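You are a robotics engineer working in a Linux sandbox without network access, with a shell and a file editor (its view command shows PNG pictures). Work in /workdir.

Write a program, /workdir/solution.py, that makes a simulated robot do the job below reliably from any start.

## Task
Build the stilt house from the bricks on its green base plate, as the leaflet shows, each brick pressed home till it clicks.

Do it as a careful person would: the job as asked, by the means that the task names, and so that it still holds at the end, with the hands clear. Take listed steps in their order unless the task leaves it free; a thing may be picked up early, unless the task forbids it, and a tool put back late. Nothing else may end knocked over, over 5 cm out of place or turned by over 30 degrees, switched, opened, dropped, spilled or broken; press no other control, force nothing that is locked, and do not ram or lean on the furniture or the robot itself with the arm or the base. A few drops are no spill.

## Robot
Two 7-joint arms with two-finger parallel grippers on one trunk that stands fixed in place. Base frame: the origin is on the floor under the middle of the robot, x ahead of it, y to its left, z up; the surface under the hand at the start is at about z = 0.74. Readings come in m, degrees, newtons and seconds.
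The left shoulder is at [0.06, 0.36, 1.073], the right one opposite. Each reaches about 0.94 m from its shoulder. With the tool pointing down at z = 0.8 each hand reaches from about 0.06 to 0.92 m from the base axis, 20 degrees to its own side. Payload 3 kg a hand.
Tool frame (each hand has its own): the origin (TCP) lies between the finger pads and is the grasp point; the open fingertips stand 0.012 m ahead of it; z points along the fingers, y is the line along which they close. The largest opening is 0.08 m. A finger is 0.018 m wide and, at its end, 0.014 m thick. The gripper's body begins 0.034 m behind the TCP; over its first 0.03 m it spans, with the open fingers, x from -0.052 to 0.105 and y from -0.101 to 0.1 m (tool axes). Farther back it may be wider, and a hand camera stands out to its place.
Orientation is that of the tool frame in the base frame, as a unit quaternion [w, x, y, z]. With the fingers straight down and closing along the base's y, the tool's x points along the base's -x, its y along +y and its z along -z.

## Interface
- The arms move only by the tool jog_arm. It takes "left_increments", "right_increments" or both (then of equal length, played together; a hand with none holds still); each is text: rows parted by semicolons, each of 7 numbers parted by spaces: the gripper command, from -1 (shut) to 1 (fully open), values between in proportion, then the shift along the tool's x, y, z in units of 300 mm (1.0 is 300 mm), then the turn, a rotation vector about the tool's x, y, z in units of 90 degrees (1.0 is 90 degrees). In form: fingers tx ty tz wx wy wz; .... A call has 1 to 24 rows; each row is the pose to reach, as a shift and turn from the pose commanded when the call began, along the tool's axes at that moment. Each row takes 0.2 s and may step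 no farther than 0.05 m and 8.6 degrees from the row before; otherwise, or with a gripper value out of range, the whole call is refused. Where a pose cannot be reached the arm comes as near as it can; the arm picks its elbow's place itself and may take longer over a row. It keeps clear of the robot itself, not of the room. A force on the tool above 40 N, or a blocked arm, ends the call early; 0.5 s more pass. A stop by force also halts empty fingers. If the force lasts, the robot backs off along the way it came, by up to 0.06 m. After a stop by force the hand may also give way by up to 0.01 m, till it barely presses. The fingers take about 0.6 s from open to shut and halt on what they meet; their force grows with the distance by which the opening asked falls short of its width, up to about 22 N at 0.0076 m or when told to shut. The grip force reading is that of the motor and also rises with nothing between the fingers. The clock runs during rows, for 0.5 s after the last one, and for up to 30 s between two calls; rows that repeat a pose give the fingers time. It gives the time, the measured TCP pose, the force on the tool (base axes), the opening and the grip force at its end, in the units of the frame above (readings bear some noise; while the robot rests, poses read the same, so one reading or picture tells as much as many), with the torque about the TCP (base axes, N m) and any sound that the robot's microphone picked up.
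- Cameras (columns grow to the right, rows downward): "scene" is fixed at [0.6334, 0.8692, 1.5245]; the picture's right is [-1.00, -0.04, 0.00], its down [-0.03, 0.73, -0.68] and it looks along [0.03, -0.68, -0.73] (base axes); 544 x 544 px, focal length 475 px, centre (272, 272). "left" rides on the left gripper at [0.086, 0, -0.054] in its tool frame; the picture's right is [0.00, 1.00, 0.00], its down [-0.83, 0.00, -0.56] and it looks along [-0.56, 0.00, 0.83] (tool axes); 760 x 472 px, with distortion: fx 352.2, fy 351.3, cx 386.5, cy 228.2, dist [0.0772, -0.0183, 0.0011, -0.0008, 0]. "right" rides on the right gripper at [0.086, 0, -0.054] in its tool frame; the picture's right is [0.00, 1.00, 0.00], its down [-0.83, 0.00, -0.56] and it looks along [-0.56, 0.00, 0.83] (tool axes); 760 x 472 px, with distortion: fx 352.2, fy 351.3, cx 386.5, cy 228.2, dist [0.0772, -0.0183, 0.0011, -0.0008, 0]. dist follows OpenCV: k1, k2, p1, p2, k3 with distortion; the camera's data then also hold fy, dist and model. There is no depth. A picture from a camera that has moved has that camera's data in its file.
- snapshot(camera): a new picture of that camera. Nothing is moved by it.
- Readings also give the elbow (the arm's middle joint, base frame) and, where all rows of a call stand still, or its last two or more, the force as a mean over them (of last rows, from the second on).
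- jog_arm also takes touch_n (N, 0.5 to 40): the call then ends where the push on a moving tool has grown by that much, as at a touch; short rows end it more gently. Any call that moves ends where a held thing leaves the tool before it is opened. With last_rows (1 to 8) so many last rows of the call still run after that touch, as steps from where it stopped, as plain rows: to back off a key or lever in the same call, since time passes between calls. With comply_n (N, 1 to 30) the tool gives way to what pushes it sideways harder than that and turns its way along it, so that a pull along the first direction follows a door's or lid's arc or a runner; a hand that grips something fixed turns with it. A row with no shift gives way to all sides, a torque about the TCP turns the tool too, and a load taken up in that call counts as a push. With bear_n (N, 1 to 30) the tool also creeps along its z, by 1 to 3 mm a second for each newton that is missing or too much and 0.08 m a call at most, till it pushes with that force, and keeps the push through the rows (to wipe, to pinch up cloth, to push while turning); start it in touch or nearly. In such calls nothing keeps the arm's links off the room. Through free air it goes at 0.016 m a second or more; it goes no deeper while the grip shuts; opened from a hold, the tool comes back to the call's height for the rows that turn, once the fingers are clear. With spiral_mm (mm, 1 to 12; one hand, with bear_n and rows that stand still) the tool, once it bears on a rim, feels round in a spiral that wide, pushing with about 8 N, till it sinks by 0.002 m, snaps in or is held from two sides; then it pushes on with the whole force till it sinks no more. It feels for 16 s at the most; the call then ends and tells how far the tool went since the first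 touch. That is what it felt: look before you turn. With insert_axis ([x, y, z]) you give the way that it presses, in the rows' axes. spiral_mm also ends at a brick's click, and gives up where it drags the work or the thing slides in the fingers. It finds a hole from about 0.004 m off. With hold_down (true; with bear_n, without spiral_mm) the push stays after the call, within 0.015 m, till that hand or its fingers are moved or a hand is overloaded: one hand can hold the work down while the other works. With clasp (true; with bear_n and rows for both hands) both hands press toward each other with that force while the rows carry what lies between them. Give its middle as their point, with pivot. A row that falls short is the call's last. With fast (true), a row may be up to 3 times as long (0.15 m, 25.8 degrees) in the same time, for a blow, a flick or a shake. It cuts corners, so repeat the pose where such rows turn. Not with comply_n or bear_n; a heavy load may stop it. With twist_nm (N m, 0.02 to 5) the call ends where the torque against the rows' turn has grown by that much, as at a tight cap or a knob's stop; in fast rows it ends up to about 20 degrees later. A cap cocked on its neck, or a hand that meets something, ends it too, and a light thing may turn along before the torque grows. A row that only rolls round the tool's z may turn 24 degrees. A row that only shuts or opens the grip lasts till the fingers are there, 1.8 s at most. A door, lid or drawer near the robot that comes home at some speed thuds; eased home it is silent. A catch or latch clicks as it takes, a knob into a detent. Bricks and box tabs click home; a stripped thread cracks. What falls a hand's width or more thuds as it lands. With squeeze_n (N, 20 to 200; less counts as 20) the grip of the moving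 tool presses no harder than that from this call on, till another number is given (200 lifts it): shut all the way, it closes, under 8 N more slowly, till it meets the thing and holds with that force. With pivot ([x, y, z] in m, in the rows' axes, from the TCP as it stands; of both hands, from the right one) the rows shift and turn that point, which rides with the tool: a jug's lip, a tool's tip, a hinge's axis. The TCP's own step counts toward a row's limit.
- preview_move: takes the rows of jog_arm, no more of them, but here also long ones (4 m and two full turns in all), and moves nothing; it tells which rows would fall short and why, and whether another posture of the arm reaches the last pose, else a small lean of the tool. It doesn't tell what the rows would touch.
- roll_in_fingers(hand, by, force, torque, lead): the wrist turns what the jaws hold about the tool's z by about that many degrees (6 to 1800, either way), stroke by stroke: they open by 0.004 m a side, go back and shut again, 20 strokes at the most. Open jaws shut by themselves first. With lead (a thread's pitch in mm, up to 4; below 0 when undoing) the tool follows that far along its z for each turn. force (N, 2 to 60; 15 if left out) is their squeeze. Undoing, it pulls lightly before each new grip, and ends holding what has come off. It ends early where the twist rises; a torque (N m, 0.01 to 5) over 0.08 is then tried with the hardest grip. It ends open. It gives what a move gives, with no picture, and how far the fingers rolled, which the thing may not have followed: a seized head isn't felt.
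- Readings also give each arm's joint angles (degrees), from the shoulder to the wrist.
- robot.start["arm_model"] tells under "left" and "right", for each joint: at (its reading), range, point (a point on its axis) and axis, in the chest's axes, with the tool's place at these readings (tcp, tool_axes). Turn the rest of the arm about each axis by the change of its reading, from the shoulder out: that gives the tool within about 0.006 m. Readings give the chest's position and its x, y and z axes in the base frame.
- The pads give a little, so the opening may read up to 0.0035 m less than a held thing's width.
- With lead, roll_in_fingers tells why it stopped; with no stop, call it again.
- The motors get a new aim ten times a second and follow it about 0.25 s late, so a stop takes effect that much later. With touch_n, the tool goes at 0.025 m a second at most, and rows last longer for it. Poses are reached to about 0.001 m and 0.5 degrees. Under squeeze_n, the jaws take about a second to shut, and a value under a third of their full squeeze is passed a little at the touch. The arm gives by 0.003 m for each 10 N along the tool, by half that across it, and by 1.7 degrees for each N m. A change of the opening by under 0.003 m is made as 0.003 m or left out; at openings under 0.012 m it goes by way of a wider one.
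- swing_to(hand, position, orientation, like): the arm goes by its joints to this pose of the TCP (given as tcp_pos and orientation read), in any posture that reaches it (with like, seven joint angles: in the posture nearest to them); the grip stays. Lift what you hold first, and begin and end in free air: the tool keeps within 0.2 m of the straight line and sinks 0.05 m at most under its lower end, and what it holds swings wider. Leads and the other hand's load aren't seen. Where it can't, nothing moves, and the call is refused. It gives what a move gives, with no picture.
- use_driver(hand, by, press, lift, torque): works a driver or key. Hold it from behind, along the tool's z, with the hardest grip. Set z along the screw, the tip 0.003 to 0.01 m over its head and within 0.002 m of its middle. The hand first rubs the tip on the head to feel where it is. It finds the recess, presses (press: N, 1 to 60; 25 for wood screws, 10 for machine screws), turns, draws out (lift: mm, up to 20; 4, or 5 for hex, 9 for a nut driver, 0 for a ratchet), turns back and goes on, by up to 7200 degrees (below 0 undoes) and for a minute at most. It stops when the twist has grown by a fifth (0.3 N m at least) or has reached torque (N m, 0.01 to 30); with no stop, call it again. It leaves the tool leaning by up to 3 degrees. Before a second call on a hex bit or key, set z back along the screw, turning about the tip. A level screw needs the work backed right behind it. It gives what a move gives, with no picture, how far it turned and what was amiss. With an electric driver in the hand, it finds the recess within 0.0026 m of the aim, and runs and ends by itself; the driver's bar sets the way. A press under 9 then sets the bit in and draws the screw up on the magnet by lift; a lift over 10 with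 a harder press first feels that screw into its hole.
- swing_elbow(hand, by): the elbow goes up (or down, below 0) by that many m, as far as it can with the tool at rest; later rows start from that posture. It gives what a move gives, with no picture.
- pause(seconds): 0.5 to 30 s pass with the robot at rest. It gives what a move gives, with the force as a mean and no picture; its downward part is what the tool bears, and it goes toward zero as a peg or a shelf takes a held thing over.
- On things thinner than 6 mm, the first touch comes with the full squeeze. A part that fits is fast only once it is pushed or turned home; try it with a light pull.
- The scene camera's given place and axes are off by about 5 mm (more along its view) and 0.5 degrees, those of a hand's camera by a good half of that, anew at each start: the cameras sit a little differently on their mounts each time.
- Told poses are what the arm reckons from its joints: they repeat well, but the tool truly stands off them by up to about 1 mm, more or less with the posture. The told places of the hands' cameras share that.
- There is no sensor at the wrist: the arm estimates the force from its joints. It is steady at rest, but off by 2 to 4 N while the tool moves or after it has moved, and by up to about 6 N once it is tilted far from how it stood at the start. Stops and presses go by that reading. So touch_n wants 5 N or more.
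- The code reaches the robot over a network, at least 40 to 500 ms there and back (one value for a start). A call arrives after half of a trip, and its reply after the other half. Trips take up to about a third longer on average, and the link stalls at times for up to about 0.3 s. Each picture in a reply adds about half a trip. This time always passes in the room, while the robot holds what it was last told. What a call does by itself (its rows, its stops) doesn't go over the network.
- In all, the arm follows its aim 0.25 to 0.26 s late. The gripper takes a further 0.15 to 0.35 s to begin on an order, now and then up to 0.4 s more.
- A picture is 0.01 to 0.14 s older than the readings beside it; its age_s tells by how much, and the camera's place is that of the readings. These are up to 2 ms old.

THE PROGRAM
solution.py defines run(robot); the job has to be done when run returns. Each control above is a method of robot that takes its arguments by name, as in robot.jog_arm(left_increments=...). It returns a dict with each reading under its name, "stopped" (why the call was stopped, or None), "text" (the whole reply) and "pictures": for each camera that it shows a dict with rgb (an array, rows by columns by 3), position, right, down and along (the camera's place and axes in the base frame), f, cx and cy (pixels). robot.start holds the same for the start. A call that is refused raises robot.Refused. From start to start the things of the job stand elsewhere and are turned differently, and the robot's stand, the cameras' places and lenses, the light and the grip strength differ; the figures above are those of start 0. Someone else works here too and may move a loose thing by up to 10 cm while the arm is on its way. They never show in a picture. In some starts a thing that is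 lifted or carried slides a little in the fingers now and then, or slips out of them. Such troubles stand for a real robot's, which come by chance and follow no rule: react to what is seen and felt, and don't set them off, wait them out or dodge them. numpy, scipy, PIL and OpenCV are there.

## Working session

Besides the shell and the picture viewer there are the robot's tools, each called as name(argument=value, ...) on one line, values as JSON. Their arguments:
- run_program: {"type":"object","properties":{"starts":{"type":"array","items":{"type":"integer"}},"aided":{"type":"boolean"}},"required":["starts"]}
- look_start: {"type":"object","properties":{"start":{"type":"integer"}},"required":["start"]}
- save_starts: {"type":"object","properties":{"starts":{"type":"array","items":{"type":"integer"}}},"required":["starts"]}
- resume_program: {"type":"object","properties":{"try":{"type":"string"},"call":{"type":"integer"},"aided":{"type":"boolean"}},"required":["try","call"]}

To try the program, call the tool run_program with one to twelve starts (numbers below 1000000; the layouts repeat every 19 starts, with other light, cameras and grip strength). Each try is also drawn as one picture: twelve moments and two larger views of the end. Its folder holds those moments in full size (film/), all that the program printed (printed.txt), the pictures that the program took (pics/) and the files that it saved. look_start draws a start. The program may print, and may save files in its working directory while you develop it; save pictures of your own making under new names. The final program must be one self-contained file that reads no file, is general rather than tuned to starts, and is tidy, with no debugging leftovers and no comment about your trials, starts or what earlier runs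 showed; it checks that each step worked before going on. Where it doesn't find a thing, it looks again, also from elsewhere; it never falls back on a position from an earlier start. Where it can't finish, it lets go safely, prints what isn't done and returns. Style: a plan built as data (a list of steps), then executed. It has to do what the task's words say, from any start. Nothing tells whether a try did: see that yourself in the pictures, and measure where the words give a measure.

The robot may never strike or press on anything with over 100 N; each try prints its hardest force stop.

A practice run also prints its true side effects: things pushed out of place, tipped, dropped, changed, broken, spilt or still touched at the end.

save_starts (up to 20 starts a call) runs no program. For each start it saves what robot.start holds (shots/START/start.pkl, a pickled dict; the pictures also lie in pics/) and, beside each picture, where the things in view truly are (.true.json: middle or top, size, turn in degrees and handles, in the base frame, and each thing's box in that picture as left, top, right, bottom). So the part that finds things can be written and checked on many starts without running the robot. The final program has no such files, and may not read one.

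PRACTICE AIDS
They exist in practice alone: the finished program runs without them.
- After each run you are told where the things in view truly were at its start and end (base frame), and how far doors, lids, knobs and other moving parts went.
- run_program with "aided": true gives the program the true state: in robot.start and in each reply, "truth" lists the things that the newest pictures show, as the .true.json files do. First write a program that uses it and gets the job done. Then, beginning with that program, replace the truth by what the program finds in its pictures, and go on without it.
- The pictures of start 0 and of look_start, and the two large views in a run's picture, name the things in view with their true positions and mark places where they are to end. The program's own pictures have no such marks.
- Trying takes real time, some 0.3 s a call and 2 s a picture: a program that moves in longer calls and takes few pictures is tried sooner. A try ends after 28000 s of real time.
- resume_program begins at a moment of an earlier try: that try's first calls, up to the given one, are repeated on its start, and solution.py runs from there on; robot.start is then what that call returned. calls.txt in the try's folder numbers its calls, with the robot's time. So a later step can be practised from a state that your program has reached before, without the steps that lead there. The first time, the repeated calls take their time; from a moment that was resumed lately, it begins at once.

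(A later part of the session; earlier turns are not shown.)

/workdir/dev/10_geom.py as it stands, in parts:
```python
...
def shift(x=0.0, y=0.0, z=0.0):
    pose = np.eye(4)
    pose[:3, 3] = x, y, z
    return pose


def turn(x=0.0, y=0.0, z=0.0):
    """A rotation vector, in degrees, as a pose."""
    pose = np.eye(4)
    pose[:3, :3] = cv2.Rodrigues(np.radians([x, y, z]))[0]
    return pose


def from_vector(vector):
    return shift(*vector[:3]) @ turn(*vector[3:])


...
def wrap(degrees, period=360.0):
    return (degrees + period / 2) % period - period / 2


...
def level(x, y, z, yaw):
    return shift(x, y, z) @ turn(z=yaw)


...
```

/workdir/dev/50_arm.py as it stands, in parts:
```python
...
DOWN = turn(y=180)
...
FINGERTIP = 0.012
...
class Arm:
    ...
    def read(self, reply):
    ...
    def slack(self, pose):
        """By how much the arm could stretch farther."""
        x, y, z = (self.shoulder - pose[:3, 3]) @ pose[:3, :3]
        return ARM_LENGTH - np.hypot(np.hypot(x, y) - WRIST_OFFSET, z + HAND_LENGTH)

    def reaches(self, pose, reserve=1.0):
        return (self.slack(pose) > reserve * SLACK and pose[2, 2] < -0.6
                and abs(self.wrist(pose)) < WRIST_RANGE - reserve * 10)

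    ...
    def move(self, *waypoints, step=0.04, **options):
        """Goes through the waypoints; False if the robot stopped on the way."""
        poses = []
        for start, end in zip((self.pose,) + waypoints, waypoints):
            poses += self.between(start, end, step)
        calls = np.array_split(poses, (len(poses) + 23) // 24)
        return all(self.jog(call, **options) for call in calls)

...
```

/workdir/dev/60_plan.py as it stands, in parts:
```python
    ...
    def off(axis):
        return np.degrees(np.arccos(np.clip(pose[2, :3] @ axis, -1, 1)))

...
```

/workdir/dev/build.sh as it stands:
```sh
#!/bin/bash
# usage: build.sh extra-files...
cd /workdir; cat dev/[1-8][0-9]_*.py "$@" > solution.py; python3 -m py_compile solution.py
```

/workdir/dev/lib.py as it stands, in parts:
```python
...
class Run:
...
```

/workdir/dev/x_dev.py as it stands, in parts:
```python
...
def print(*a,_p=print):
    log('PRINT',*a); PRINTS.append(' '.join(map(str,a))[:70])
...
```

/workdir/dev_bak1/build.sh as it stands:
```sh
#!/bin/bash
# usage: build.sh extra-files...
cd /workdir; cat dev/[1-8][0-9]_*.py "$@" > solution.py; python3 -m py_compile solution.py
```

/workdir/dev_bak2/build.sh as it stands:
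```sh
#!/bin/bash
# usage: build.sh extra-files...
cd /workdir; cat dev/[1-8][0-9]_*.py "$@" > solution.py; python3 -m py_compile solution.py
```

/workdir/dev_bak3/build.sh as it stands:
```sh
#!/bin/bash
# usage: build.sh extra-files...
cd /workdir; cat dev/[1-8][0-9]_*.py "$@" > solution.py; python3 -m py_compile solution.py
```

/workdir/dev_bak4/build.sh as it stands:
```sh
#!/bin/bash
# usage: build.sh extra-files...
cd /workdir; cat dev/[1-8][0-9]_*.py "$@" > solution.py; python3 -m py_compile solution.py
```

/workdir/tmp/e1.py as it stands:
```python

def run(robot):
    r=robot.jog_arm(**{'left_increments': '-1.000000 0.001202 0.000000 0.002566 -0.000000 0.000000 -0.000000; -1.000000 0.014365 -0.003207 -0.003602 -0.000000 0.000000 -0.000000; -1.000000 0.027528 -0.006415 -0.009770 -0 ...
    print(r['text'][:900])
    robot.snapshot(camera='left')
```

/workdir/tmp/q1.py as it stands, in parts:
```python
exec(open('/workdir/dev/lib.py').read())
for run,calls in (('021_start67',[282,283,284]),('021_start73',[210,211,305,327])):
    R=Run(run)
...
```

resume_program(try="021_start73", call=304)

```text
start 73: the program ran to its end; ended at 564 s after 2 calls; force stops 1, the hardest at 40 N; side effects: stilt house is still touched; picture: runs/026_start73/film.png
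truly, at the start (base frame, m): green base plate middle [0.744, -0.049, 0.752], turned -103.0 degrees; brown round brick middle [0.6, -0.368, 0.759], turned 73.0 degrees; brown round brick middle [0.845, 0.294, 0.759], turned -107.0 degrees; brown round brick middle [0.777, 0.306, 0.759], turned -105.0 degrees; brown round brick middle [0.672, -0.338, 0.759], turned -103.0 degrees; orange two-by-six brick middle [0.865, 0.121, 0.759], turned 77.0 degrees; orange two-by-six brick middle [0.626, -0.27, 0.759], turned -106.0 degrees; yellow two-by-six brick middle [0.894, 0.243, 0.759], turned -103.0 degrees; yellow two-by-six brick middle [0.545, -0.318, 0.759], turned 77.0 degrees; red two-by-two sloped brick middle [0.694, -0.275, 0.759], turned 72.0 degrees; red two-by-two sloped brick middle [0.648, -0.179, 0.759], turned -105.0 degrees; white two-by-six brick middle [0.814, 0.196, 0.759], turned -103.0 degrees; white two-by-six brick middle [0.685, 0.217, 0.759], turned -105.0 degrees; red two-by-three sloped brick middle [0.757, 0.24, 0.759], turned -103.0 degrees; red two-by-three sloped brick middle [0.737, 0.156, 0.759], turned 78.0 degrees; red two-by-three sloped brick middle [0.708, 0.316, 0.759], turned -101.0 degrees
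truly, at the end (base frame, m): green base plate middle [0.694, -0.02, 0.752], turned -110.0 degrees; brown round brick middle [0.675, 0.021, 0.765], turned 71.0 degrees; brown round brick middle [0.654, -0.039, 0.765], turned -20.0 degrees; brown round brick middle [0.714, -0.061, 0.765], turned -110.0 degrees; orange two-by-six brick middle [0.664, -0.009, 0.784], turned 71.0 degrees; orange two-by-six brick middle [0.725, -0.031, 0.784], turned -110.0 degrees; yellow two-by-six brick middle [0.891, 0.24, 0.759], turned -103.0 degrees; yellow two-by-six brick middle [0.705, 0.01, 0.804], turned 160.0 degrees; red two-by-two sloped brick middle [0.694, -0.275, 0.759], turned 72.0 degrees; white two-by-six brick middle [0.79, 0.133, 0.759], turned -103.0 degrees; white two-by-six brick middle [0.685, 0.217, 0.759], turned -105.0 degrees; red two-by-three sloped brick middle [0.757, 0.24, 0.759], turned -103.0 degrees; red two-by-three sloped brick middle [0.737, 0.156, 0.759], turned 78.0 degrees; red two-by-three sloped brick middle [0.708, 0.316, 0.759], turned -101.0 degrees; red two-by-three sloped brick middle [0.711, -0.202, 0.759], turned -101.0 degrees; brown two-by-six brick middle [0.574, -0.192, 0.759], turned 75.0 degrees
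time_s: 563.8
left_tcp_pos: [0.8857, 0.2424, 0.7851]
left_orientation: [0.219, 0.112, 0.969, -0.026]
left_force: [1.2, 2.5, 4.3]
left_wrist_torque: [-0.31, 0.21, 0.03]
left_opening: 0.0095
left_finger_force: 0.0
left_joint angles: [5.1, 66.3, 4.2, 64.9, -1.7, 23.6, -5.8]
left_elbow: [0.381, 0.3249, 1.125]
right_tcp_pos: [0.5683, -0.589, 1.0018]
right_orientation: [0.001, -0.499, 0.867, -0.001]
right_force: [0.7, -1.7, 0.5]
right_wrist_torque: [0.25, -0.21, -0.07]
right_opening: 0.0457
right_finger_force: 0.1
right_joint angles: [-7.8, 6.2, -16.8, 121.8, 2.3, 52.0, -85.8]
right_elbow: [0.1679, -0.3991, 1.3789]
left joints allow a turn about the tool's z of: [230.0, -150.0]
chest position: [-0.0002, 0.0001, 1.073]
chest axes: [[1.0, -0.0001, 0.0001], [0.0001, 1.0, -0.0001], [-0.0001, 0.0001, 1.0]]
stops so far: 2, the hardest at 40 N
stopped in row 5 (left hand): the force on the tool pass
```

```bash
cd /workdir && python3 - <<'E'
import cv2,glob,numpy as np
fs=[sorted(glob.glob('runs/022_start73/pics/*left*.png'))[0],sorted(glob.glob('runs/026_start73/pics/*left*.png'))[-1]]
ims=[cv2.resize(cv2.imread(f)[180:420,180:600],None,fx=1.8,fy=1.8) for f in fs]
cv2.imwrite('tmp/m.png',np.clip(np.hstack(ims)*1.6,0,255))
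E
```

```text
[ WARN:0@0.046] global loadsave.cpp:1063 imwrite_ Unsupported depth image for selected encoder is fallbacked to CV_8U.
```

View /workdir/tmp/m.png

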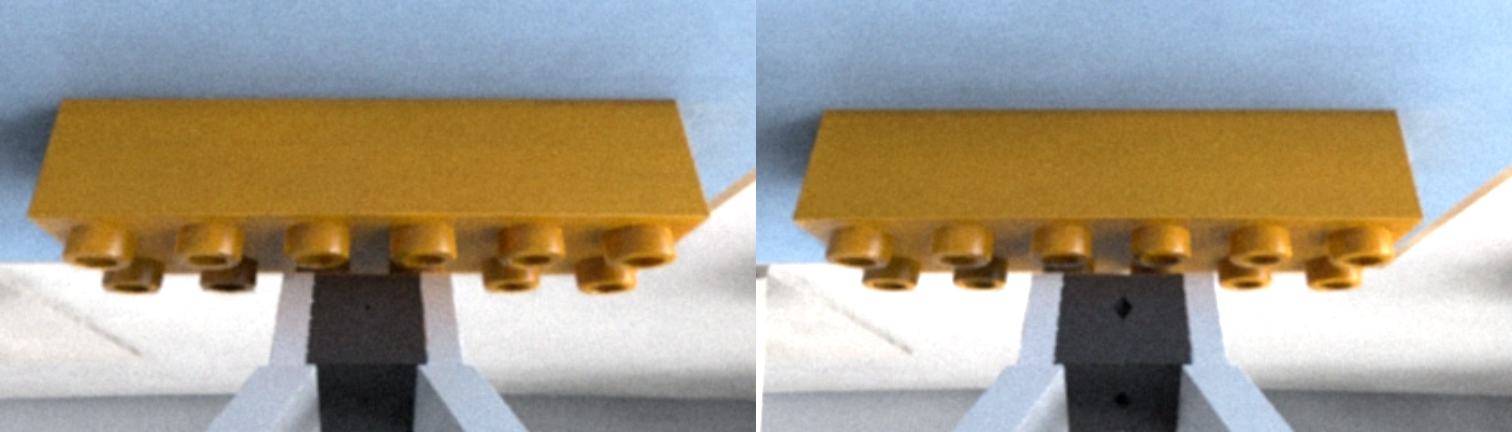

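```bash
cd /workdir && cat > tmp/q3.py <<'E'
exec(open('/workdir/dev/lib.py').read())
D={}
for run,c in (('021_start73',305),('021_start73',211),('021_start73',327),('021_start67',284)):
    R=Run(run); n,kw,r=R.calls[c-1]; D[R.calls[c-2][2]['left_tcp_pos'][0]]=kw['left_increments']
open('tmp/e1.py','w').write(f'''
D={D!r}
def run(robot):
    arm=Arm(robot,'left'); arm.asked_opening=0; p0=arm.pose
    rows=D[min(D,key=lambda x:abs(x-p0[0,3]))]
    P=[p0@from_vector(np.array(r.split(),float)[1:]*np.repeat([.3,90],3)) for r in rows.split(';')]
    arm.move(P[0],P[-1],step=0.002,touch_n=10)
    print(((arm.pose-p0)[:3,3]*1000).round(1),arm.force,arm.opening,arm.reply['stopped'])
''')
E
OMP_NUM_THREADS=1 python3 tmp/q3.py; dev/build.sh tmp/e1.py
```

```text
(no output)
```

resume_program(try="021_start73", call=304)

```text
start 73: the program ran to its end; ended at 564 s after 1 calls; force stops 1, the hardest at 40 N; side effects: none; picture: runs/027_start73/film.png
truly, at the start (base frame, m): green base plate middle [0.744, -0.049, 0.752], turned -103.0 degrees; brown round brick middle [0.6, -0.368, 0.759], turned 73.0 degrees; brown round brick middle [0.845, 0.294, 0.759], turned -107.0 degrees; brown round brick middle [0.777, 0.306, 0.759], turned -105.0 degrees; brown round brick middle [0.672, -0.338, 0.759], turned -103.0 degrees; orange two-by-six brick middle [0.865, 0.121, 0.759], turned 77.0 degrees; orange two-by-six brick middle [0.626, -0.27, 0.759], turned -106.0 degrees; yellow two-by-six brick middle [0.894, 0.243, 0.759], turned -103.0 degrees; yellow two-by-six brick middle [0.545, -0.318, 0.759], turned 77.0 degrees; red two-by-two sloped brick middle [0.694, -0.275, 0.759], turned 72.0 degrees; red two-by-two sloped brick middle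 [0.648, -0.179, 0.759], turned -105.0 degrees; white two-by-six brick middle [0.814, 0.196, 0.759], turned -103.0 degrees; white two-by-six brick middle [0.685, 0.217, 0.759], turned -105.0 degrees; red two-by-three sloped brick middle [0.757, 0.24, 0.759], turned -103.0 degrees; red two-by-three sloped brick middle [0.737, 0.156, 0.759], turned 78.0 degrees; red two-by-three sloped brick middle [0.708, 0.316, 0.759], turned -101.0 degrees
truly, at the end (base frame, m): green base plate middle [0.694, -0.02, 0.752], turned -110.0 degrees; brown round brick middle [0.675, 0.021, 0.765], turned 71.0 degrees; brown round brick middle [0.654, -0.039, 0.765], turned -20.0 degrees; brown round brick middle [0.714, -0.061, 0.765], turned -110.0 degrees; orange two-by-six brick middle [0.664, -0.009, 0.784], turned 71.0 degrees; orange two-by-six brick middle [0.725, -0.031, 0.784], turned -110.0 degrees; yellow two-by-six brick middle [0.888, 0.244, 0.759], turned -103.0 degrees; yellow two-by-six brick middle [0.705, 0.01, 0.804], turned 160.0 degrees; red two-by-two sloped brick middle [0.694, -0.275, 0.759], turned 72.0 degrees; white two-by-six brick middle [0.79, 0.133, 0.759], turned -103.0 degrees; white two-by-six brick middle [0.685, 0.217, 0.759], turned -105.0 degrees; red two-by-three sloped brick middle [0.757, 0.24, 0.759], turned -103.0 degrees; red two-by-three sloped brick middle [0.737, 0.156, 0.759], turned 78.0 degrees; red two-by-three sloped brick middle [0.708, 0.316, 0.759], turned -101.0 degrees; red two-by-three sloped brick middle [0.711, -0.202, 0.759], turned -101.0 degrees; brown two-by-six brick middle [0.574, -0.192, 0.759], turned 75.0 degrees
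[-8.8  0.4 -0.6] [0.9 1.2 1. ] 0.0088 stopped in row 7 (left hand): the force on the tool passed its limit at 40 N (the readings are from after the stop); the commanded pose is now the measured one
```

resume_program(try="021_start67", call=283)

```text
start 67: the program ran to its end; ended at 545 s after 1 calls; force stops 0; side effects: stilt house is still touched; picture: runs/028_start67/film.png
truly, at the start (base frame, m): green base plate middle [0.772, -0.038, 0.753], turned -99.0 degrees; brown round brick middle [0.65, -0.365, 0.759], turned 77.0 degrees; brown round brick middle [0.849, 0.312, 0.759], turned -103.0 degrees; brown round brick middle [0.78, 0.319, 0.759], turned -101.0 degrees; brown round brick middle [0.719, -0.331, 0.759], turned -99.0 degrees; orange two-by-six brick middle [0.881, 0.14, 0.759], turned 81.0 degrees; orange two-by-six brick middle [0.668, -0.266, 0.759], turned -102.0 degrees; yellow two-by-six brick middle [0.901, 0.264, 0.759], turned -99.0 degrees; yellow two-by-six brick middle [0.591, -0.32, 0.759], turned 81.0 degrees; red two-by-two sloped brick middle [0.737, -0.267, 0.759], turned 76.0 degrees; red two-by-two sloped brick middle [0.684, -0.174, 0.759], turned -101.0 degrees; white two-by-six brick middle [0.825, 0.212, 0.759], turned -99.0 degrees; white two-by-six brick middle [0.694, 0.223, 0.759], turned -101.0 degrees; red two-by-three sloped brick middle [0.764, 0.251, 0.759], turned -99.0 degrees; red two-by-three sloped brick middle [0.751, 0.166, 0.759], turned 82.0 degrees; red two-by-three sloped brick middle [0.711, 0.324, 0.759], turned -97.0 degrees
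truly, at the end (base frame, m): green base plate middle [0.728, -0.038, 0.753], turned -87.0 degrees; brown round brick middle [0.762, -0.068, 0.766], turned 93.0 degrees; brown round brick middle [0.698, -0.072, 0.766], turned -87.0 degrees; brown round brick middle [0.694, -0.008, 0.766], turned -87.0 degrees; brown round brick middle [0.758, -0.004, 0.766], turned -87.0 degrees; orange two-by-six brick middle [0.696, -0.04, 0.785], turned 93.0 degrees; orange two-by-six brick middle [0.76, -0.036, 0.785], turned -87.0 degrees; yellow two-by-six brick middle [0.851, 0.277, 0.759], turned -99.0 degrees; yellow two-by-six brick middle [0.726, -0.006, 0.804], turned -177.0 degrees; red two-by-two sloped brick middle [0.737, -0.267, 0.759], turned 76.0 degrees; red two-by-two sloped brick middle [0.684, -0.174, 0.759], turned -101.0 degrees; white two-by-six brick middle [0.812, 0.172, 0.759], turned -54.0 degrees; white two-by-six brick middle [0.694, 0.223, 0.759], turned -101.0 degrees; red two-by-three sloped brick middle [0.764, 0.251, 0.759], turned -99.0 degrees; red two-by-three sloped brick middle [0.751, 0.166, 0.759], turned 82.0 degrees; red two-by-three sloped brick middle [0.711, 0.324, 0.759], turned -97.0 degrees
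[-26.4   7.   -0.5] [ 0.4 -0.5  3.4] 0.0 None
```

```bash
cd /workdir && cat > tmp/e1.py <<'E'

def run(robot):
    arm=Arm(robot,'left'); arm.asked_opening=0
    p0=arm.pose; rng=np.random.default_rng(1); F=open('log.txt','w')
    def brick():
        T=[t for t in robot.snapshot(camera='left')['truth'] if 'yellow' in t['name'] and t['centre'][0]>0.76]
        return np.array(T[0]['centre']),T[0]
    arm.move(shift(z=0.02)@arm.pose)
    b,t=brick(); top=t['foot_top_z'][1]; stats={}
    for i in range(240):
        cond=('shut','open','far')[i//2%3]
        goal=np.array([0.84 if i%2==0 else 0.89,0.25])+rng.uniform(-1,1,2)*[.003,.015]
        way=goal-b[:2]; off=rng.uniform(-1,1,2)*[.002,.002]; pitch=25
        if cond=='far': off[0]+=0.008*(1 if i%2==0 else 0)
        arm.asked_opening=0.014 if cond=='open' else 0
        tool=level(*b[:2],top,wrap(t['yaw'],90))@shift(*off)@turn(y=-pitch)@DOWN@shift(-0.009,0,-FINGERTIP)
        arm.move(shift(z=0.02)@tool,shift(z=0.008)@tool)
        push=arm.force[2]+6
        if arm.move(shift(z=-0.008)@tool,step=0.002,touch_n=6): print('missed')
        out=[]
        for _ in range(2):
            start=shift(z=np.clip((arm.force[2]-push)/6000,-0.001,0.003))@arm.pose
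            ok=arm.move(start,shift(*way/2)@start,step=.005,touch_n=14)
            out.append((float(arm.force[2]),(arm.reply['stopped'] or '')[50:78]))
            if not ok: break
        arm.move(shift(z=0.02)@arm.pose)
        b,t=brick()
        s=stats.setdefault((cond,i%2),[0,0,0]); s[0]+=1; s[1]+=not ok; s[2]+=bool(np.linalg.norm(b[:2]-goal)>.008)
        print(i,cond,(off*1000).round(1),((b[:2]-goal)*1000).round(),t['yaw'],t['tilt'],out,file=F,flush=True)
        if t['tilt']>10 or abs(wrap(t['yaw']+90,180))>40: break
    print(stats)
E
dev/build.sh tmp/e1.py
```

```text
(no output)
```

resume_program(try="021_start73", call=304, aided=true)

```text
start 73: the program ran to its end; ended at 2345 s after 1194 calls; force stops 6, the hardest at 47 N; side effects: none; picture: runs/029_start73/film.png
truly, at the start (base frame, m): green base plate middle [0.744, -0.049, 0.752], turned -103.0 degrees; brown round brick middle [0.6, -0.368, 0.759], turned 73.0 degrees; brown round brick middle [0.845, 0.294, 0.759], turned -107.0 degrees; brown round brick middle [0.777, 0.306, 0.759], turned -105.0 degrees; brown round brick middle [0.672, -0.338, 0.759], turned -103.0 degrees; orange two-by-six brick middle [0.865, 0.121, 0.759], turned 77.0 degrees; orange two-by-six brick middle [0.626, -0.27, 0.759], turned -106.0 degrees; yellow two-by-six brick middle [0.894, 0.243, 0.759], turned -103.0 degrees; yellow two-by-six brick middle [0.545, -0.318, 0.759], turned 77.0 degrees; red two-by-two sloped brick middle [0.694, -0.275, 0.759], turned 72.0 degrees; red two-by-two sloped brick middle [0.648, -0.179, 0.759], turned -105.0 degrees; white two-by-six brick middle [0.814, 0.196, 0.759], turned -103.0 degrees; white two-by-six brick middle [0.685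, 0.217, 0.759], turned -105.0 degrees; red two-by-three sloped brick middle [0.757, 0.24, 0.759], turned -103.0 degrees; red two-by-three sloped brick middle [0.737, 0.156, 0.759], turned 78.0 degrees; red two-by-three sloped brick middle [0.708, 0.316, 0.759], turned -101.0 degrees
truly, at the end (base frame, m): green base plate middle [0.695, -0.02, 0.752], turned -110.0 degrees; brown round brick middle [0.675, 0.021, 0.765], turned 71.0 degrees; brown round brick middle [0.654, -0.039, 0.765], turned -20.0 degrees; brown round brick middle [0.714, -0.061, 0.765], turned -110.0 degrees; orange two-by-six brick middle [0.665, -0.009, 0.784], turned 70.0 degrees; orange two-by-six brick middle [0.725, -0.031, 0.784], turned -110.0 degrees; yellow two-by-six brick middle [0.852, 0.244, 0.759], turned -131.0 degrees; yellow two-by-six brick middle [0.705, 0.01, 0.804], turned 160.0 degrees; red two-by-two sloped brick middle [0.694, -0.275, 0.759], turned 72.0 degrees; red two-by-two sloped brick middle [0.648, -0.179, 0.759], turned -105.0 degrees; white two-by-six brick middle [0.79, 0.133, 0.759], turned -103.0 degrees; white two-by-six brick middle [0.686, 0.216, 0.759], turned -105.0 degrees; red two-by-three sloped brick middle [0.757, 0.239, 0.759], turned -103.0 degrees; red two-by-three sloped brick middle [0.738, 0.156, 0.759], turned 78.0 degrees; red two-by-three sloped brick middle [0.709, 0.316, 0.759], turned -101.0 degrees; red two-by-three sloped brick middle [0.712, -0.202, 0.759], turned -101.0 degrees
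{('shut', 0): [34, 3, 7], ('shut', 1): [33, 0, 0], ('open', 0): [33, 3, 6], ('open', 1): [33, 0, 0], ('far', 0): [33, 0, 0], ('far', 1): [33, 0, 0]}
```

```bash
cd /workdir; awk '$1%2==0' runs/029_start73/log.txt | sort -k2,2 -s | cut -c1-120 | awk '{printf "%s\n",$0}' | sed 's/, ..)/)/g' | head -101
```

```text
4 far [ 6.8 -1. ] [ 0. -0.] -103.0 0 [(2.1), (3.5)]
10 far [ 8.4 -1. ] [0. 0.] -103.0 0 [(1.9), (4.1)]
16 far [6.9 0.6] [-0.  1.] -101.0 0 [(2.2), (3.6)]
22 far [ 8.8 -1.3] [-1.  0.] -103.0 0 [(2.5), (2.3)]
28 far [ 8.8 -1.5] [ 0. -1.] -104.0 0 [(2.4), (2.3)]
34 far [8.8 0. ] [ 0. -1.] -106.0 0 [(2.8), (4.0)]
40 far [8.5 0.8] [ 1. -1.] -106.0 0 [(1.4), (2.8)]
46 far [10. -1.] [-1. -0.] -109.0 0 [(2.4), (2.0)]
52 far [6.3 1.9] [-1.  1.] -107.0 0 [(1.2), (5.1)]
58 far [9.8 1.2] [0. 0.] -107.0 0 [(2.1), (4.0)]
64 far [ 6.9 -0.3] [ 1. -0.] -107.0 0 [(2.2), (3.3)]
70 far [8.5 0.5] [-1.  0.] -108.0 0 [(3.5), (3.8)]
76 far [ 9.9 -0.2] [-1.  1.] -107.0 0 [(1.9), (3.8)]
82 far [7.1 0.3] [ 1. -0.] -111.0 0 [(2.5), (4.4)]
88 far [ 6.7 -0.1] [ 1. -0.] -113.0 0 [(1.6), (3.0)]
94 far [8.8 1.3] [0. 0.] -116.0 0 [(3.2), (4.5)]
100 far [ 8.6 -0.9] [-1. -1.] -117.0 0 [(2.8), (3.7)]
106 far [ 7.  -0.4] [0. 1.] -116.0 0 [(2.8), (4.4)]
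112 far [6.7 1.7] [-1.  0.] -116.0 0 [(2.8), (3.0)]
118 far [9.6 1.6] [ 0. -0.] -117.0 0 [(3.4), (3.7)]
124 far [9.2 0.7] [1. 1.] -118.0 0 [(2.3), (4.5)]
130 far [ 6.6 -0.3] [ 0. -0.] -119.0 0 [(2.7), (4.1)]
136 far [9.2 0. ] [-0.  2.] -122.0 0 [(3.7), (3.8)]
142 far [7.7 1.5] [-1. -0.] -122.0 0 [(2.1), (3.9)]
148 far [ 9.3 -0.7] [-1.  1.] -125.0 0 [(3.0), (2.7)]
154 far [6.4 0.1] [1. 1.] -125.0 0 [(3.1), (5.0)]
160 far [ 7.9 -0.8] [0. 0.] -126.0 0 [(2.6), (4.6)]
166 far [ 7.  -0.8] [ 1. -0.] -127.0 0 [(2.6), (4.3)]
172 far [6.9 1.1] [ 2. -1.] -127.0 0 [(2.5), (4.6)]
178 far [ 7.2 -0.5] [ 2. -0.] -127.0 0 [(2.9), (3.8)]
184 far [8.2 0.5] [-1. -0.] -127.0 0 [(3.9), (5.2)]
190 far [7.8 1.7] [ 0. -0.] -127.0 0 [(3.2), (3.4)]
196 far [7.1 1.9] [0. 0.] -128.0 0 [(2.9), (4.9)]
2 open [1.  0.2] [3. 2.] -103.0 0 [(0.2), (1.9)]
8 open [0.5 1.7] [2. 2.] -103.0 0 [(-1.2), (1.5)]
14 open [ 1.5 -0.1] [5. 3.] -103.0 0 [(0.0), (0.2)]
20 open [ 1.1 -1.2] [5. 6.] -103.0 0 [(-0.6), (1.4)]
26 open [ 0.2 -1.2] [2. 1.] -103.0 0 [(0.0), (2.3)]
32 open [-0.7  0.3] [1. 1.] -105.0 0 [(0.0), (2.8)]
38 open [-1.5  0.9] [-1. -1.] -106.0 0 [(2.8), (2.9)]
44 open [ 1.9 -0.9] [28.  1.] -108.0 0 [(-0.7), (0.7, 'l passed its limit at 40 N (')]
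50 open [1.2 0.4] [7. 6.] -107.0 0 [(-0.3), (0.8, 'l passed its limit at 40 N (')]
56 open [-0.9 -1.5] [ 1. -1.] -107.0 0 [(1.8), (2.9)]
62 open [ 0.4 -1.9] [3. 1.] -107.0 0 [(-0.4), (1.8)]
68 open [-0.3 -1.7] [ 1. -0.] -107.0 0 [(0.3), (2.7)]
74 open [-1.7 -1.3] [1. 3.] -108.0 0 [(2.9), (3.5)]
80 open [ 1.9 -2. ] [ 9. 12.] -111.0 0 [(0.0), (0.0)]
86 open [-0.1  0.2] [14.  3.] -113.0 0 [(0.2), (1.5, 'l passed its limit at 47 N (')]
92 open [-0.5  0.7] [3. 4.] -116.0 0 [(1.8), (2.1)]
98 open [-0.4 -0.8] [ 3. -1.] -117.0 0 [(0.1), (0.9)]
104 open [ 1.5 -1.8] [ 4. -1.] -116.0 0 [(-0.2), (1.6)]
110 open [ 0.3 -1.5] [3. 0.] -116.0 0 [(2.1), (2.6)]
116 open [1.9 1.1] [6. 3.] -116.0 0 [(-0.7), (0.5)]
122 open [-0.5  1.5] [4. 6.] -117.0 0 [(1.3), (1.8)]
128 open [0.8 0.2] [5. 1.] -118.0 0 [(1.1), (1.1)]
134 open [-1.8  1.3] [-1. -1.] -121.0 0 [(2.9), (4.1)]
140 open [-1.6  1.3] [ 1. -0.] -122.0 0 [(2.8), (3.6)]
146 open [0.9 1.3] [ 3. -1.] -125.0 0 [(0.7), (2.1)]
152 open [0.2 1.6] [5. 3.] -125.0 0 [(1.4), (1.0)]
158 open [0.3 1.3] [11.  4.] -126.0 0 [(3.0), (4.7)]
164 open [ 0.8 -1.2] [ 3. -0.] -127.0 0 [(0.4), (2.9)]
170 open [-0.2  0.9] [ 2. -0.] -127.0 0 [(0.1), (2.7)]
176 open [-1.8  1.5] [ 1. -0.] -127.0 0 [(2.9), (2.3)]
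182 open [-1.3  1.3] [1. 1.] -127.0 0 [(2.8), (3.4)]
188 open [ 1.7 -1.8] [10.  6.] -126.0 0 [(-0.2), (0.9)]
194 open [-0.5  1.4] [2. 0.] -127.0 0 [(0.8), (1.5)]
0 shut [-1.4  1.8] [-0. -1.] -103.0 0 [(1.8), (3.1)]
6 shut [ 0.2 -0.9] [ 2. -1.] -103.0 0 [(0.4), (3.1)]
12 shut [0.7 1.1] [ 8. -1.] -103.0 0 [(2.9), (4.5)]
18 shut [ 0.4 -1.9] [1. 0.] -103.0 0 [(3.1), (3.3)]
24 shut [-0.5  0.9] [ 31. -12.] -103.0 0 [(1.3, 'l passed its limit at 40 N (')]
30 shut [ 0.9 -0.5] [ 3. -0.] -105.0 0 [(0.0), (0.7)]
36 shut [-0.8  1.1] [3. 3.] -106.0 0 [(1.1), (1.9)]
42 shut [ 1.  -0.6] [ 3. -2.] -106.0 0 [(-0.9), (1.6)]
48 shut [-1.9 -0.2] [-0.  1.] -107.0 0 [(1.8), (2.9)]
54 shut [0.7 0.3] [5. 4.] -107.0 0 [(0.2), (2.2)]
60 shut [-1.6  0.4] [12.  9.] -107.0 0 [(1.7), (0.0, 'l passed its limit at 40 N (')]
66 shut [-1.6  1.9] [1. 1.] -107.0 0 [(2.0), (2.5)]
72 shut [-1.3 -1.9] [2. 1.] -108.0 0 [(2.3), (3.0)]
78 shut [-0.4  1.8] [ 0. -1.] -109.0 0 [(2.2), (3.7)]
84 shut [1.2 1.3] [6. 4.] -111.0 0 [(0.2), (0.2)]
90 shut [1.3 1.3] [ 9. 10.] -116.0 0 [(-0.7), (2.4)]
96 shut [-0.5  0.5] [ 2. -0.] -117.0 0 [(2.5), (2.6)]
102 shut [ 1.9 -1.3] [ 1. -1.] -116.0 0 [(2.2), (3.6)]
108 shut [0.6 0.2] [ 3. -0.] -116.0 0 [(0.4), (-0.4)]
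114 shut [-2.  -1.4] [39. -6.] -116.0 0 [(0.1, 'l passed its limit at 40 N (')]
120 shut [-0.9 -1.9] [2. 2.] -117.0 0 [(0.0), (3.3)]
126 shut [-1.  1.] [3. 2.] -118.0 0 [(0.6), (3.4)]
132 shut [-0.7  0.4] [-0.  0.] -121.0 0 [(2.8), (3.1)]
138 shut [-0.8  0.5] [2. 1.] -122.0 0 [(-0.4), (5.0)]
144 shut [ 1.1 -0.6] [8. 4.] -125.0 0 [(0.5), (0.3)]
150 shut [1.1 1.8] [3. 1.] -125.0 0 [(3.7), (1.1)]
156 shut [-1.2 -0.9] [0. 0.] -126.0 0 [(3.1), (4.6)]
162 shut [ 1.9 -0.5] [ 5. -1.] -127.0 0 [(1.7), (1.0)]
168 shut [-0.6  0.2] [2. 2.] -127.0 0 [(1.1), (3.1)]
174 shut [-0.6  2. ] [ 1. -0.] -127.0 0 [(2.3), (3.2)]
180 shut [ 1.5 -0.4] [5. 0.] -127.0 0 [(-0.1), (3.7)]
186 shut [ 1.3 -1.2] [ 5. -1.] -127.0 0 [(0.0), (4.8)]
192 shut [-0.9  1.6] [ 3. -0.] -127.0 0 [(0.4), (2.8)]
198 shut [1.8 0.7] [10.  6.] -131.0 0 [(0.6), (2.0)]
```

```bash
cd /workdir && cat > tmp/e1.py <<'E'

def run(robot):
    arm=Arm(robot,'left'); arm.asked_opening=0
    p0=arm.pose; rng=np.random.default_rng(2); F=open('log.txt','w')
    def brick():
        T=[t for t in robot.snapshot(camera='left')['truth'] if 'yellow' in t['name'] and t['centre'][0]>0.76]
        return np.array(T[0]['centre']),T[0]
    arm.move(shift(z=0.02)@arm.pose)
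    b,t=brick(); top=t['foot_top_z'][1]; stats={}
    for i in range(40):
        pitch,skew=[(15,0),(25,30),(35,0),(25,-30),(25,60)][i//2%5]
        goal=np.array([0.84 if i%2==0 else 0.872,0.25])+rng.uniform(-1,1,2)*[.003,.02]
        if i==0: pitch=25
        way=goal-b[:2]; off=rng.uniform(-1,1,2)*[.0015,.0015]+[.008,0]
        tool=level(*b[:2],top,wrap(t['yaw'],90))@shift(*off)@turn(z=skew)@turn(y=-pitch)@DOWN@shift(-0.009,0,-FINGERTIP)
        if pitch>30 or skew: tool=tool@turn(z=180) if arm.reaches(tool@turn(z=180)) else tool
        arm.move(shift(z=0.05)@arm.pose,shift(z=0.05)@tool,shift(z=0.008)@tool)
        push=arm.force[2]+6
        if arm.move(shift(z=-0.008)@tool,step=0.002,touch_n=6): print('missed')
        out=[]
        for _ in range(2):
            start=shift(z=np.clip((arm.force[2]-push)/6000,-0.001,0.003))@arm.pose
            ok=arm.move(start,shift(*way/2)@start,step=.005,touch_n=14)
            out.append((float(arm.force[2]),(arm.reply['stopped'] or '')[50:78]))
            if not ok: break
        arm.move(shift(z=0.02)@arm.pose)
        b,t=brick()
        print(i,pitch,skew,(way*1000).round(),((b[:2]-goal)*1000).round(),t['yaw'],t['tilt'],round(arm.slack(tool)*1000),out,file=F,flush=True)
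        if t['tilt']>10 or abs(wrap(t['yaw']+90,180))>40: break
E
dev/build.sh tmp/e1.py
```

```text
(no output)
```

resume_program(try="021_start73", call=304, aided=true)

```text
start 73: the program ran to its end; ended at 982 s after 250 calls; force stops 0; side effects: none; picture: runs/030_start73/film.png
truly, at the start (base frame, m): green base plate middle [0.744, -0.049, 0.752], turned -103.0 degrees; brown round brick middle [0.6, -0.368, 0.759], turned 73.0 degrees; brown round brick middle [0.845, 0.294, 0.759], turned -107.0 degrees; brown round brick middle [0.777, 0.306, 0.759], turned -105.0 degrees; brown round brick middle [0.672, -0.338, 0.759], turned -103.0 degrees; orange two-by-six brick middle [0.865, 0.121, 0.759], turned 77.0 degrees; orange two-by-six brick middle [0.626, -0.27, 0.759], turned -106.0 degrees; yellow two-by-six brick middle [0.894, 0.243, 0.759], turned -103.0 degrees; yellow two-by-six brick middle [0.545, -0.318, 0.759], turned 77.0 degrees; red two-by-two sloped brick middle [0.694, -0.275, 0.759], turned 72.0 degrees; red two-by-two sloped brick middle [0.648, -0.179, 0.759], turned -105.0 degrees; white two-by-six brick middle [0.814, 0.196, 0.759], turned -103.0 degrees; white two-by-six brick middle [0.685, 0.217, 0.759], turned -105.0 degrees; red two-by-three sloped brick middle [0.757, 0.24, 0.759], turned -103.0 degrees; red two-by-three sloped brick middle [0.737, 0.156, 0.759], turned 78.0 degrees; red two-by-three sloped brick middle [0.708, 0.316, 0.759], turned -101.0 degrees
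truly, at the end (base frame, m): green base plate middle [0.694, -0.02, 0.752], turned -110.0 degrees; brown round brick middle [0.675, 0.021, 0.765], turned 71.0 degrees; brown round brick middle [0.654, -0.039, 0.765], turned -20.0 degrees; brown round brick middle [0.735, 0.0, 0.765], turned -110.0 degrees; brown round brick middle [0.714, -0.061, 0.765], turned -110.0 degrees; orange two-by-six brick middle [0.664, -0.009, 0.784], turned 70.0 degrees; orange two-by-six brick middle [0.725, -0.031, 0.784], turned -110.0 degrees; yellow two-by-six brick middle [0.871, 0.253, 0.759], turned -107.0 degrees; yellow two-by-six brick middle [0.705, 0.01, 0.804], turned 160.0 degrees; red two-by-two sloped brick middle [0.694, -0.275, 0.759], turned 72.0 degrees; white two-by-six brick middle [0.79, 0.133, 0.759], turned -103.0 degrees; white two-by-six brick middle [0.685, 0.217, 0.759], turned -105.0 degrees; red two-by-three sloped brick middle [0.757, 0.24, 0.759], turned -103.0 degrees; red two-by-three sloped brick middle [0.737, 0.156, 0.759], turned 78.0 degrees; red two-by-three sloped brick middle [0.708, 0.316, 0.759], turned -101.0 degrees; red two-by-three sloped brick middle [0.712, -0.202, 0.759], turned -101.0 degrees
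```

```bash
cd /workdir; sed 's/, ..)/)/g' runs/030_start73/log.txt
```

```text
0 25 0 [-57.  -1.] [1. 0.] -103.0 0 17 [(2.9), (4.7)]
1 15 0 [33. 17.] [-3. -1.] -103.0 0 47 [(1.8), (4.2)]
2 25 30 [-31.  -2.] [-1. -0.] -103.0 0 39 [(2.0), (3.2)]
3 25 30 [34.  1.] [0. 1.] -103.0 0 70 [(2.0), (2.7)]
4 35 0 [-29.  -1.] [-1.  1.] -103.0 0 61 [(3.2), (2.9)]
5 35 0 [29. -8.] [-27.   7.] -103.0 0 88 [(3.9), (0.5)]
6 25 -30 [-5. 10.] [0. 0.] -103.0 0 58 [(3.2), (4.0)]
7 25 -30 [ 31. -33.] [-2.  2.] -103.0 0 65 [(2.7), (4.5)]
8 25 60 [-27.  28.] [-0.  0.] -102.0 0 14 [(1.7), (3.2)]
9 25 60 [ 31. -10.] [-2.  1.] -104.0 0 44 [(1.8), (2.7)]
10 15 0 [-28.  -0.] [ 1. -1.] -104.0 0 17 [(2.0), (2.8)]
11 15 0 [ 30. -10.] [-1.  0.] -104.0 0 45 [(2.1), (4.3)]
12 25 30 [-34. -12.] [0. 1.] -104.0 0 35 [(1.8), (4.0)]
13 25 30 [36. 30.] [-1. -0.] -104.0 0 67 [(2.0), (3.5)]
14 35 0 [-32.  -2.] [-1.  0.] -104.0 0 61 [(2.4), (5.4)]
15 35 0 [ 30. -24.] [-0. -0.] -104.0 0 92 [(2.6), (3.9)]
16 25 -30 [-33.  26.] [ 1. -1.] -104.0 0 32 [(2.8), (3.9)]
17 25 -30 [34. -7.] [-2.  1.] -104.0 0 64 [(2.5), (4.1)]
18 25 60 [-28.  -3.] [0. 2.] -102.0 0 17 [(1.7), (2.4)]
19 25 60 [ 33. -16.] [-2.  2.] -104.0 0 42 [(1.5), (1.8)]
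20 15 0 [-36.   1.] [1. 0.] -104.0 0 12 [(1.6), (1.4)]
21 15 0 [31. -0.] [-1.  0.] -105.0 0 49 [(1.8), (2.2)]
22 25 30 [-30. -10.] [ 0. -0.] -105.0 0 38 [(2.3), (4.3)]
23 25 30 [33. -0.] [-2. -1.] -105.0 0 67 [(2.2), (3.0)]
24 35 0 [-29.  -1.] [1. 1.] -105.0 0 61 [(1.4), (4.1)]
25 35 0 [31. 11.] [-2. -1.] -105.0 0 87 [(2.5), (4.5)]
26 25 -30 [-28.  27.] [1. 1.] -105.0 0 32 [(2.6), (4.4)]
27 25 -30 [29. -8.] [-1.  0.] -105.0 0 60 [(3.2), (4.2)]
28 25 60 [-31.  -4.] [-1. -1.] -105.0 0 18 [(1.8), (3.7)]
29 25 60 [ 35. -24.] [-2.  2.] -107.0 0 47 [(1.9), (4.5)]
30 15 0 [-34.   6.] [ 0. -1.] -107.0 0 13 [(1.1), (1.9)]
31 15 0 [34. 23.] [-2.  1.] -107.0 0 46 [(2.2), (4.8)]
32 25 30 [-28. -17.] [-2.  1.] -106.0 0 40 [(2.4), (4.6)]
33 25 30 [ 35. -15.] [-1.  1.] -107.0 0 67 [(2.0), (3.9)]
34 35 0 [-33.   5.] [-0.  0.] -106.0 0 55 [(2.3), (3.6)]
35 35 0 [29. -8.] [-29.   8.] -106.0 0 87 [(1.5), (0.7)]
36 25 -30 [-3.  2.] [-0.  1.] -106.0 0 57 [(2.5), (4.2)]
37 25 -30 [32. 28.] [-1.  0.] -106.0 0 60 [(3.6), (3.6)]
38 25 60 [-28. -25.] [0. 2.] -107.0 0 23 [(0.7), (3.7)]
39 25 60 [31.  8.] [-1. -1.] -107.0 0 46 [(3.1), (2.0)]
```

```bash
cd /workdir && cat dev/20_parts.py tmp/t9.py
```

```text
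# ---------------------------------------------------------------- the kit

PITCH = 0.016
PLAY = 0.0003
BRICK_HEIGHT = 0.0192
PLATE_HEIGHT = 0.0064
LIP_HEIGHT = 0.0069
STUD_HEIGHT = 0.0042
STUD_RADIUS = 0.0047
HOLE_RADIUS = 0.00285
WALL = 0.0032


class Solid:
    """A convex body, perhaps with hollow studs on top."""

    def __init__(self, corners, studs=()):
        self.corners = self.extremes = np.asarray(corners, float)
        self.studs = np.reshape(studs, (-1, 3))
        self.hull = ConvexHull(self.corners)
        self.faces = np.unique(self.hull.equations.round(7), axis=0)

    def holds(self, points):
        return (points @ self.faces[:, :3].T + self.faces[:, 3] < 0).all(1)

    def hides(self, eye, points, slack=2e-4):
        """Which of the points it hides from the eye (all in its own frame)."""
        rays = eye - points
        height = points @ self.faces[:, :3].T + self.faces[:, 3] + slack
        climb = rays @ self.faces[:, :3].T
        cross = -height / np.where(np.abs(climb) < 1e-12, 1e-12, climb)
        enter = np.where(climb < 0, cross, 0).max(1).clip(0)
        leave = np.where(climb >= 0, cross, 1).min(1).clip(None, 1)
        hidden = enter < leave
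        if len(self.studs) and eye[2] > self.studs[0, 2]:
            top = self.studs[0, 2]
            low = np.flatnonzero(~hidden & (points[:, 2] < top - slack))
            for z in np.linspace(top - STUD_HEIGHT, top, 3):
                along = ((z - points[low, 2]) / rays[low, 2]).clip(0)
                at = points[low, :2] + rays[low, :2] * along[:, None]
                near = ((at[:, None] - self.studs[:, :2]) ** 2).sum(2).min(1)
                hidden[low] |= near < (STUD_RADIUS + slack) ** 2
        return hidden


class Part(Solid):
    """A kind of brick.  Its origin is the middle of its underside; a slope falls along x."""

    def __init__(self, name, colour, length, width=2, form="block", height=BRICK_HEIGHT):
        self.name, self.colour, self.form, self.height = name, colour, form, height
        self.half = np.array([length, width]) * PITCH / 2 - PLAY
        self.symmetry = 360 if form == "slope" else 90 if length == width else 180
        x, y = self.half
        columns = (np.arange(length) - (length - 1) / 2) * PITCH
        rows = (np.arange(width) - (width - 1) / 2) * PITCH
        if form == "round":
            angles = np.linspace(0, 2 * np.pi, 40, endpoint=False)
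            corners = [(x * np.cos(a), x * np.sin(a), z) for a in angles for z in (0, height)]
        elif form == "slope":
            side = [(-x, 0), (x, 0), (x, LIP_HEIGHT), (PITCH - x, height), (-x, height)]
            corners = [(u, v, z) for u, z in side for v in (-y, y)]
            columns = columns[:1]
        else:
            corners = box((-x, x), (-y, y), (0, height))
        super().__init__(corners, box(columns, rows, [height + STUD_HEIGHT]))
        self.edge_samples = self.sample_edges()
        angles = np.linspace(0, 2 * np.pi, 12 if len(self.studs) > 4 else 24, endpoint=False)
        ring = np.c_[np.cos(angles), np.sin(angles), 0 * angles]
        self.hubs, self.spokes = self.studs.repeat(len(ring), 0), np.tile(ring, (len(self.studs), 1))
        outer = np.r_[self.corners, (self.studs[:, None] + STUD_RADIUS * ring[::3]).reshape(-1, 3)]
        self.extremes = outer[ConvexHull(outer).vertices]
        self.middle = np.array([0, 0, height / 2])
        self.alone = [(self, np.eye(4))]
        self.bulk = self.filling(0.002, 0.008)

    def filling(self, depth, spacing):
        """Points all through the body, up to a depth under its faces."""
        x, y = self.half - depth
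        points = lattice((-x, x), (-y, y), (depth, self.height - depth), spacing)
        return points[self.holds(points)]

    def likenesses(self, pose):
        """The poses in which it looks the same."""
        return [pose @ turn(z=yaw) for yaw in range(0, 360, self.symmetry)]

    def nearest_likeness(self, pose, other):
        return max(self.likenesses(pose), key=lambda like: like[:3, 0] @ other[:3, 0])

    def sample_edges(self, spacing=0.002):
        """Points along the edges, each with its tangent and the two faces that meet there."""
        samples = []
        for i, neighbours in enumerate(self.hull.neighbors):
            for j in neighbours[neighbours > i]:
                one, other = self.hull.equations[[i, j], :3]
                if one @ other < 0.9999:
                    a, b = self.corners[np.intersect1d(*self.hull.simplices[[i, j]])]
                    length = np.linalg.norm(b - a)
                    count = max(1, int(length / spacing))
                    samples += [(a + (b - a) * (k + 0.5) / count, (b - a) / length, one, other)
                                for k in range(count)]
        return np.array(samples).transpose(1, 0, 2)

    def edges(self, eye):
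        """The edge points that face the eye: points, tangents and which lie on a hole's rim."""
        points, tangents, one, other = self.edge_samples
        front = [((eye - points) * normal).sum(1) > 0 for normal in (one, other)]
        shown = (front[0] ^ front[1]) | (front[0] & ((one * other).sum(1) < 0.7))
        groups = [(points[shown], tangents[shown], False)]
        rise = (eye[2] - self.studs[0, 2]) / np.linalg.norm(eye)
        if rise > 0.3:      # the holes in the studs
            groups.append((self.hubs + HOLE_RADIUS * self.spokes, np.cross(UP, self.spokes), True))
        else:               # the ends of the studs
            end = self.spokes @ eye * np.sign(-rise) > 0.4 * np.linalg.norm(eye[:2])
            groups.append(((self.hubs + STUD_RADIUS * self.spokes)[end], np.cross(UP, self.spokes[end]), False))
        if rise < -0.4:     # the hollow underside
            low = points[:, 2] < 1e-6
            out = (one + other)[low] + UP
            inner = points[low] - WALL * out
            within = (np.abs(inner[:, :2]) < self.half - 0.99 * WALL).all(1)
            groups.append((inner[within], np.cross(out[within], UP), True))
        points, tangents, rims = zip(*groups)
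        return np.concatenate(points), np.concatenate(tangents), np.repeat(rims, list(map(len, points)))


class Thing:
    """A loose brick, or the plate with what is built on it."""

    def __init__(self, part, pose):
        self.part, self.pose, self.parts = part, pose, [(part, np.eye(4))]

    @property
    def middle(self):
        return apply(self.pose, self.part.middle)

    @property
    def foot(self):
        return apply(self.pose, self.part.extremes)[:, 2].min()

    @property
    def solids(self):
        return [(part, self.pose @ place) for part, place in self.parts]


def solids_of(things):
    return [solid for thing in things for solid in thing.solids]


def overlap(part, pose, solids, share=0.25):
    return any(max(other.holds(apply(inverse(place) @ pose, part.bulk)).mean(),
                   part.holds(apply(inverse(pose) @ place, other.bulk)).mean()) > share
               for other, place in solids)


def resting(part, pose):
    """The pose, moved so that the part's middle is over the origin and its lowest point at z = 0."""
    return shift(*-apply(pose, part.middle)[:2], -apply(pose, part.extremes)[:, 2].min()) @ pose


def summit(part, pose):
    """The middle of what stands highest of a part."""
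    points = apply(pose, np.r_[part.corners, part.studs])
    return points[points[:, 2] > points[:, 2].max() - 0.002].mean(0)


PLATE = Part("green base plate", "green", 10, 10, height=PLATE_HEIGHT)
STILT = Part("brown round brick", "brown", 2, form="round")
ORANGE = Part("orange two-by-six brick", "orange", 6)
YELLOW = Part("yellow two-by-six brick", "yellow", 6)
WHITE = Part("white two-by-six brick", "white", 6)
RIDGE = Part("brown two-by-six brick", "brown", 6)
SHORT_SLOPE = Part("red two-by-two sloped brick", "red", 2, form="slope")
LONG_SLOPE = Part("red two-by-three sloped brick", "red", 3, form="slope")
BRICKS = [STILT, ORANGE, YELLOW, WHITE, RIDGE, SHORT_SLOPE, LONG_SLOPE]


# ---------------------------------------------------------------- the plan

class Step(namedtuple("Step", "part across back storey yaw")):
    """A brick's place in the house: studs from the plate's middle, storey and turn."""

    @property
    def seat(self):
        return level(self.across * PITCH, self.back * PITCH,
                     PLATE_HEIGHT + self.storey * BRICK_HEIGHT, self.yaw)

    def __str__(self):
        return f"{self.part.name} at ({self.across}, {self.back}) in storey {self.storey}"


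PLAN = [
    Step(STILT, -2, 2, 0, 0), Step(STILT, 2, 2, 0, 0),
    Step(STILT, -2, -2, 0, 0), Step(STILT, 2, -2, 0, 0),
    Step(ORANGE, 0, 2, 1, 0), Step(ORANGE, 0, -2, 1, 0),
    Step(YELLOW, -2, 0, 2, 90), Step(YELLOW, 2, 0, 2, 90),
    Step(SHORT_SLOPE, -2, 0, 3, 180), Step(SHORT_SLOPE, 2, 0, 3, 0),
    Step(WHITE, 0, 2, 3, 0), Step(WHITE, 0, -2, 3, 0),
    Step(LONG_SLOPE, -1.5, 2, 4, 180), Step(LONG_SLOPE, 1.5, 2, 4, 0),
    Step(LONG_SLOPE, -1.5, -2, 4, 180), Step(LONG_SLOPE, 1.5, -2, 4, 0),
    Step(RIDGE, 0, 0, 5, 90),
]


class Setback(Exception):
    """Something didn't go as planned; the robot has to look and plan again."""


exec(open('/workdir/dev/lib.py').read())
def world(n):
    s=pickle.load(open(f'shots/{n}/start.pkl','rb'))
    T=[]
    for c in ('scene','left','right'):
        for t in json.load(open(f'shots/{n}/pics/000_{c}.true.json'))['things']:
            if t['name'] in KIND and not any(t['centre']==u['centre'] for u in T): T.append(t)
    class Rb: start=s
    arms=[Arm(Rb,x) for x in ('left','right')]
    S=Scene(); S.house=Thing(PLATE,true_pose(T[0])); S.ground=S.house.pose[2,3]
    S.loose=[Thing(KIND[t['name']],levelled(true_pose(t),S.ground)) for t in T[1:]]
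    for p in S.missing(): S.loose.append(Thing(p,S.house.pose@(level(.18,-.133,0,0) if p is RIDGE else level(.157,.004,0,0))))
    assert not S.missing()
    S.frame=S.house.pose; S.set_area_round_kit(); return S,arms
if __name__=='__main__':
  for n in map(int,sys.argv[1:]):
    S,arms=world(n%19); t0=time.time(); out=[]; worst=0; rng=np.random.default_rng(n); when=rng.integers(0,9 if n<1000 else 17) if n>18 else -1; when=when if n<2000 else 12+n%5
    for i,step in enumerate(PLAN):
        if i==when:
            m=n>=1000 and Planner(S,arms,step,[]).next_move()
            while True:
                b=(S.loose+[S.house]*3)[rng.integers(len(S.loose)+3)]; b=m.thing if m and b is not S.house else b; p=shift(*rng.uniform(.03,.1)*heading(rng.uniform(0,360)))@b.pose@turn(z=rng.uniform(-20,20))
                if Terrain(S,.004,b).headroom(apply(p,b.part.bulk))>0 and S.overhang(b.part,p)<.025: b.pose=p; break
            out.append('<'+b.part.colour[:2]+'>')
        for k in range(12):
            t1=time.time()
            m=Planner(S,arms,step,[]).next_move()
            if m is None: out.append('LAST'); m=Planner(S,arms,step,[],True).next_move()
            if m is None: break
            worst=max(worst,time.time()-t1)
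            m.arm.pose=m.goal@m.hold
            if m.action=='attach':
                out.append(m.arm.side[0].upper()); S.loose.remove(m.thing); S.house.parts.append((step.part,step.seat)); break
            out.append(f"[{m.action[0]}{m.arm.side[0]} {m.thing.part.colour[:2]}{gap(m.thing.pose,m.goal)*100:.0f}]"); k=3 if m.action=='drag' else .7
            m.thing.pose=m.goal@level(*rng.normal(0,.001*k,2),0,rng.normal(0,k*1.5))
        if len(S.house.parts)<i+2: out.append('FAIL'); globals().get('DEBUG',lambda:0)(); montage([plan_view(S)],f'tmp/fail{n}.png',1); break
    o=''.join(out)
    print(n,f'{time.time()-t0:.0f}s/{worst:.0f}',o if 'FAIL' in o or 'LAST' in o or os.environ.get('V') else (o.count('[r'),o.count('[d')),end='\n' if os.environ.get('V') else ' | ',flush=True)
```

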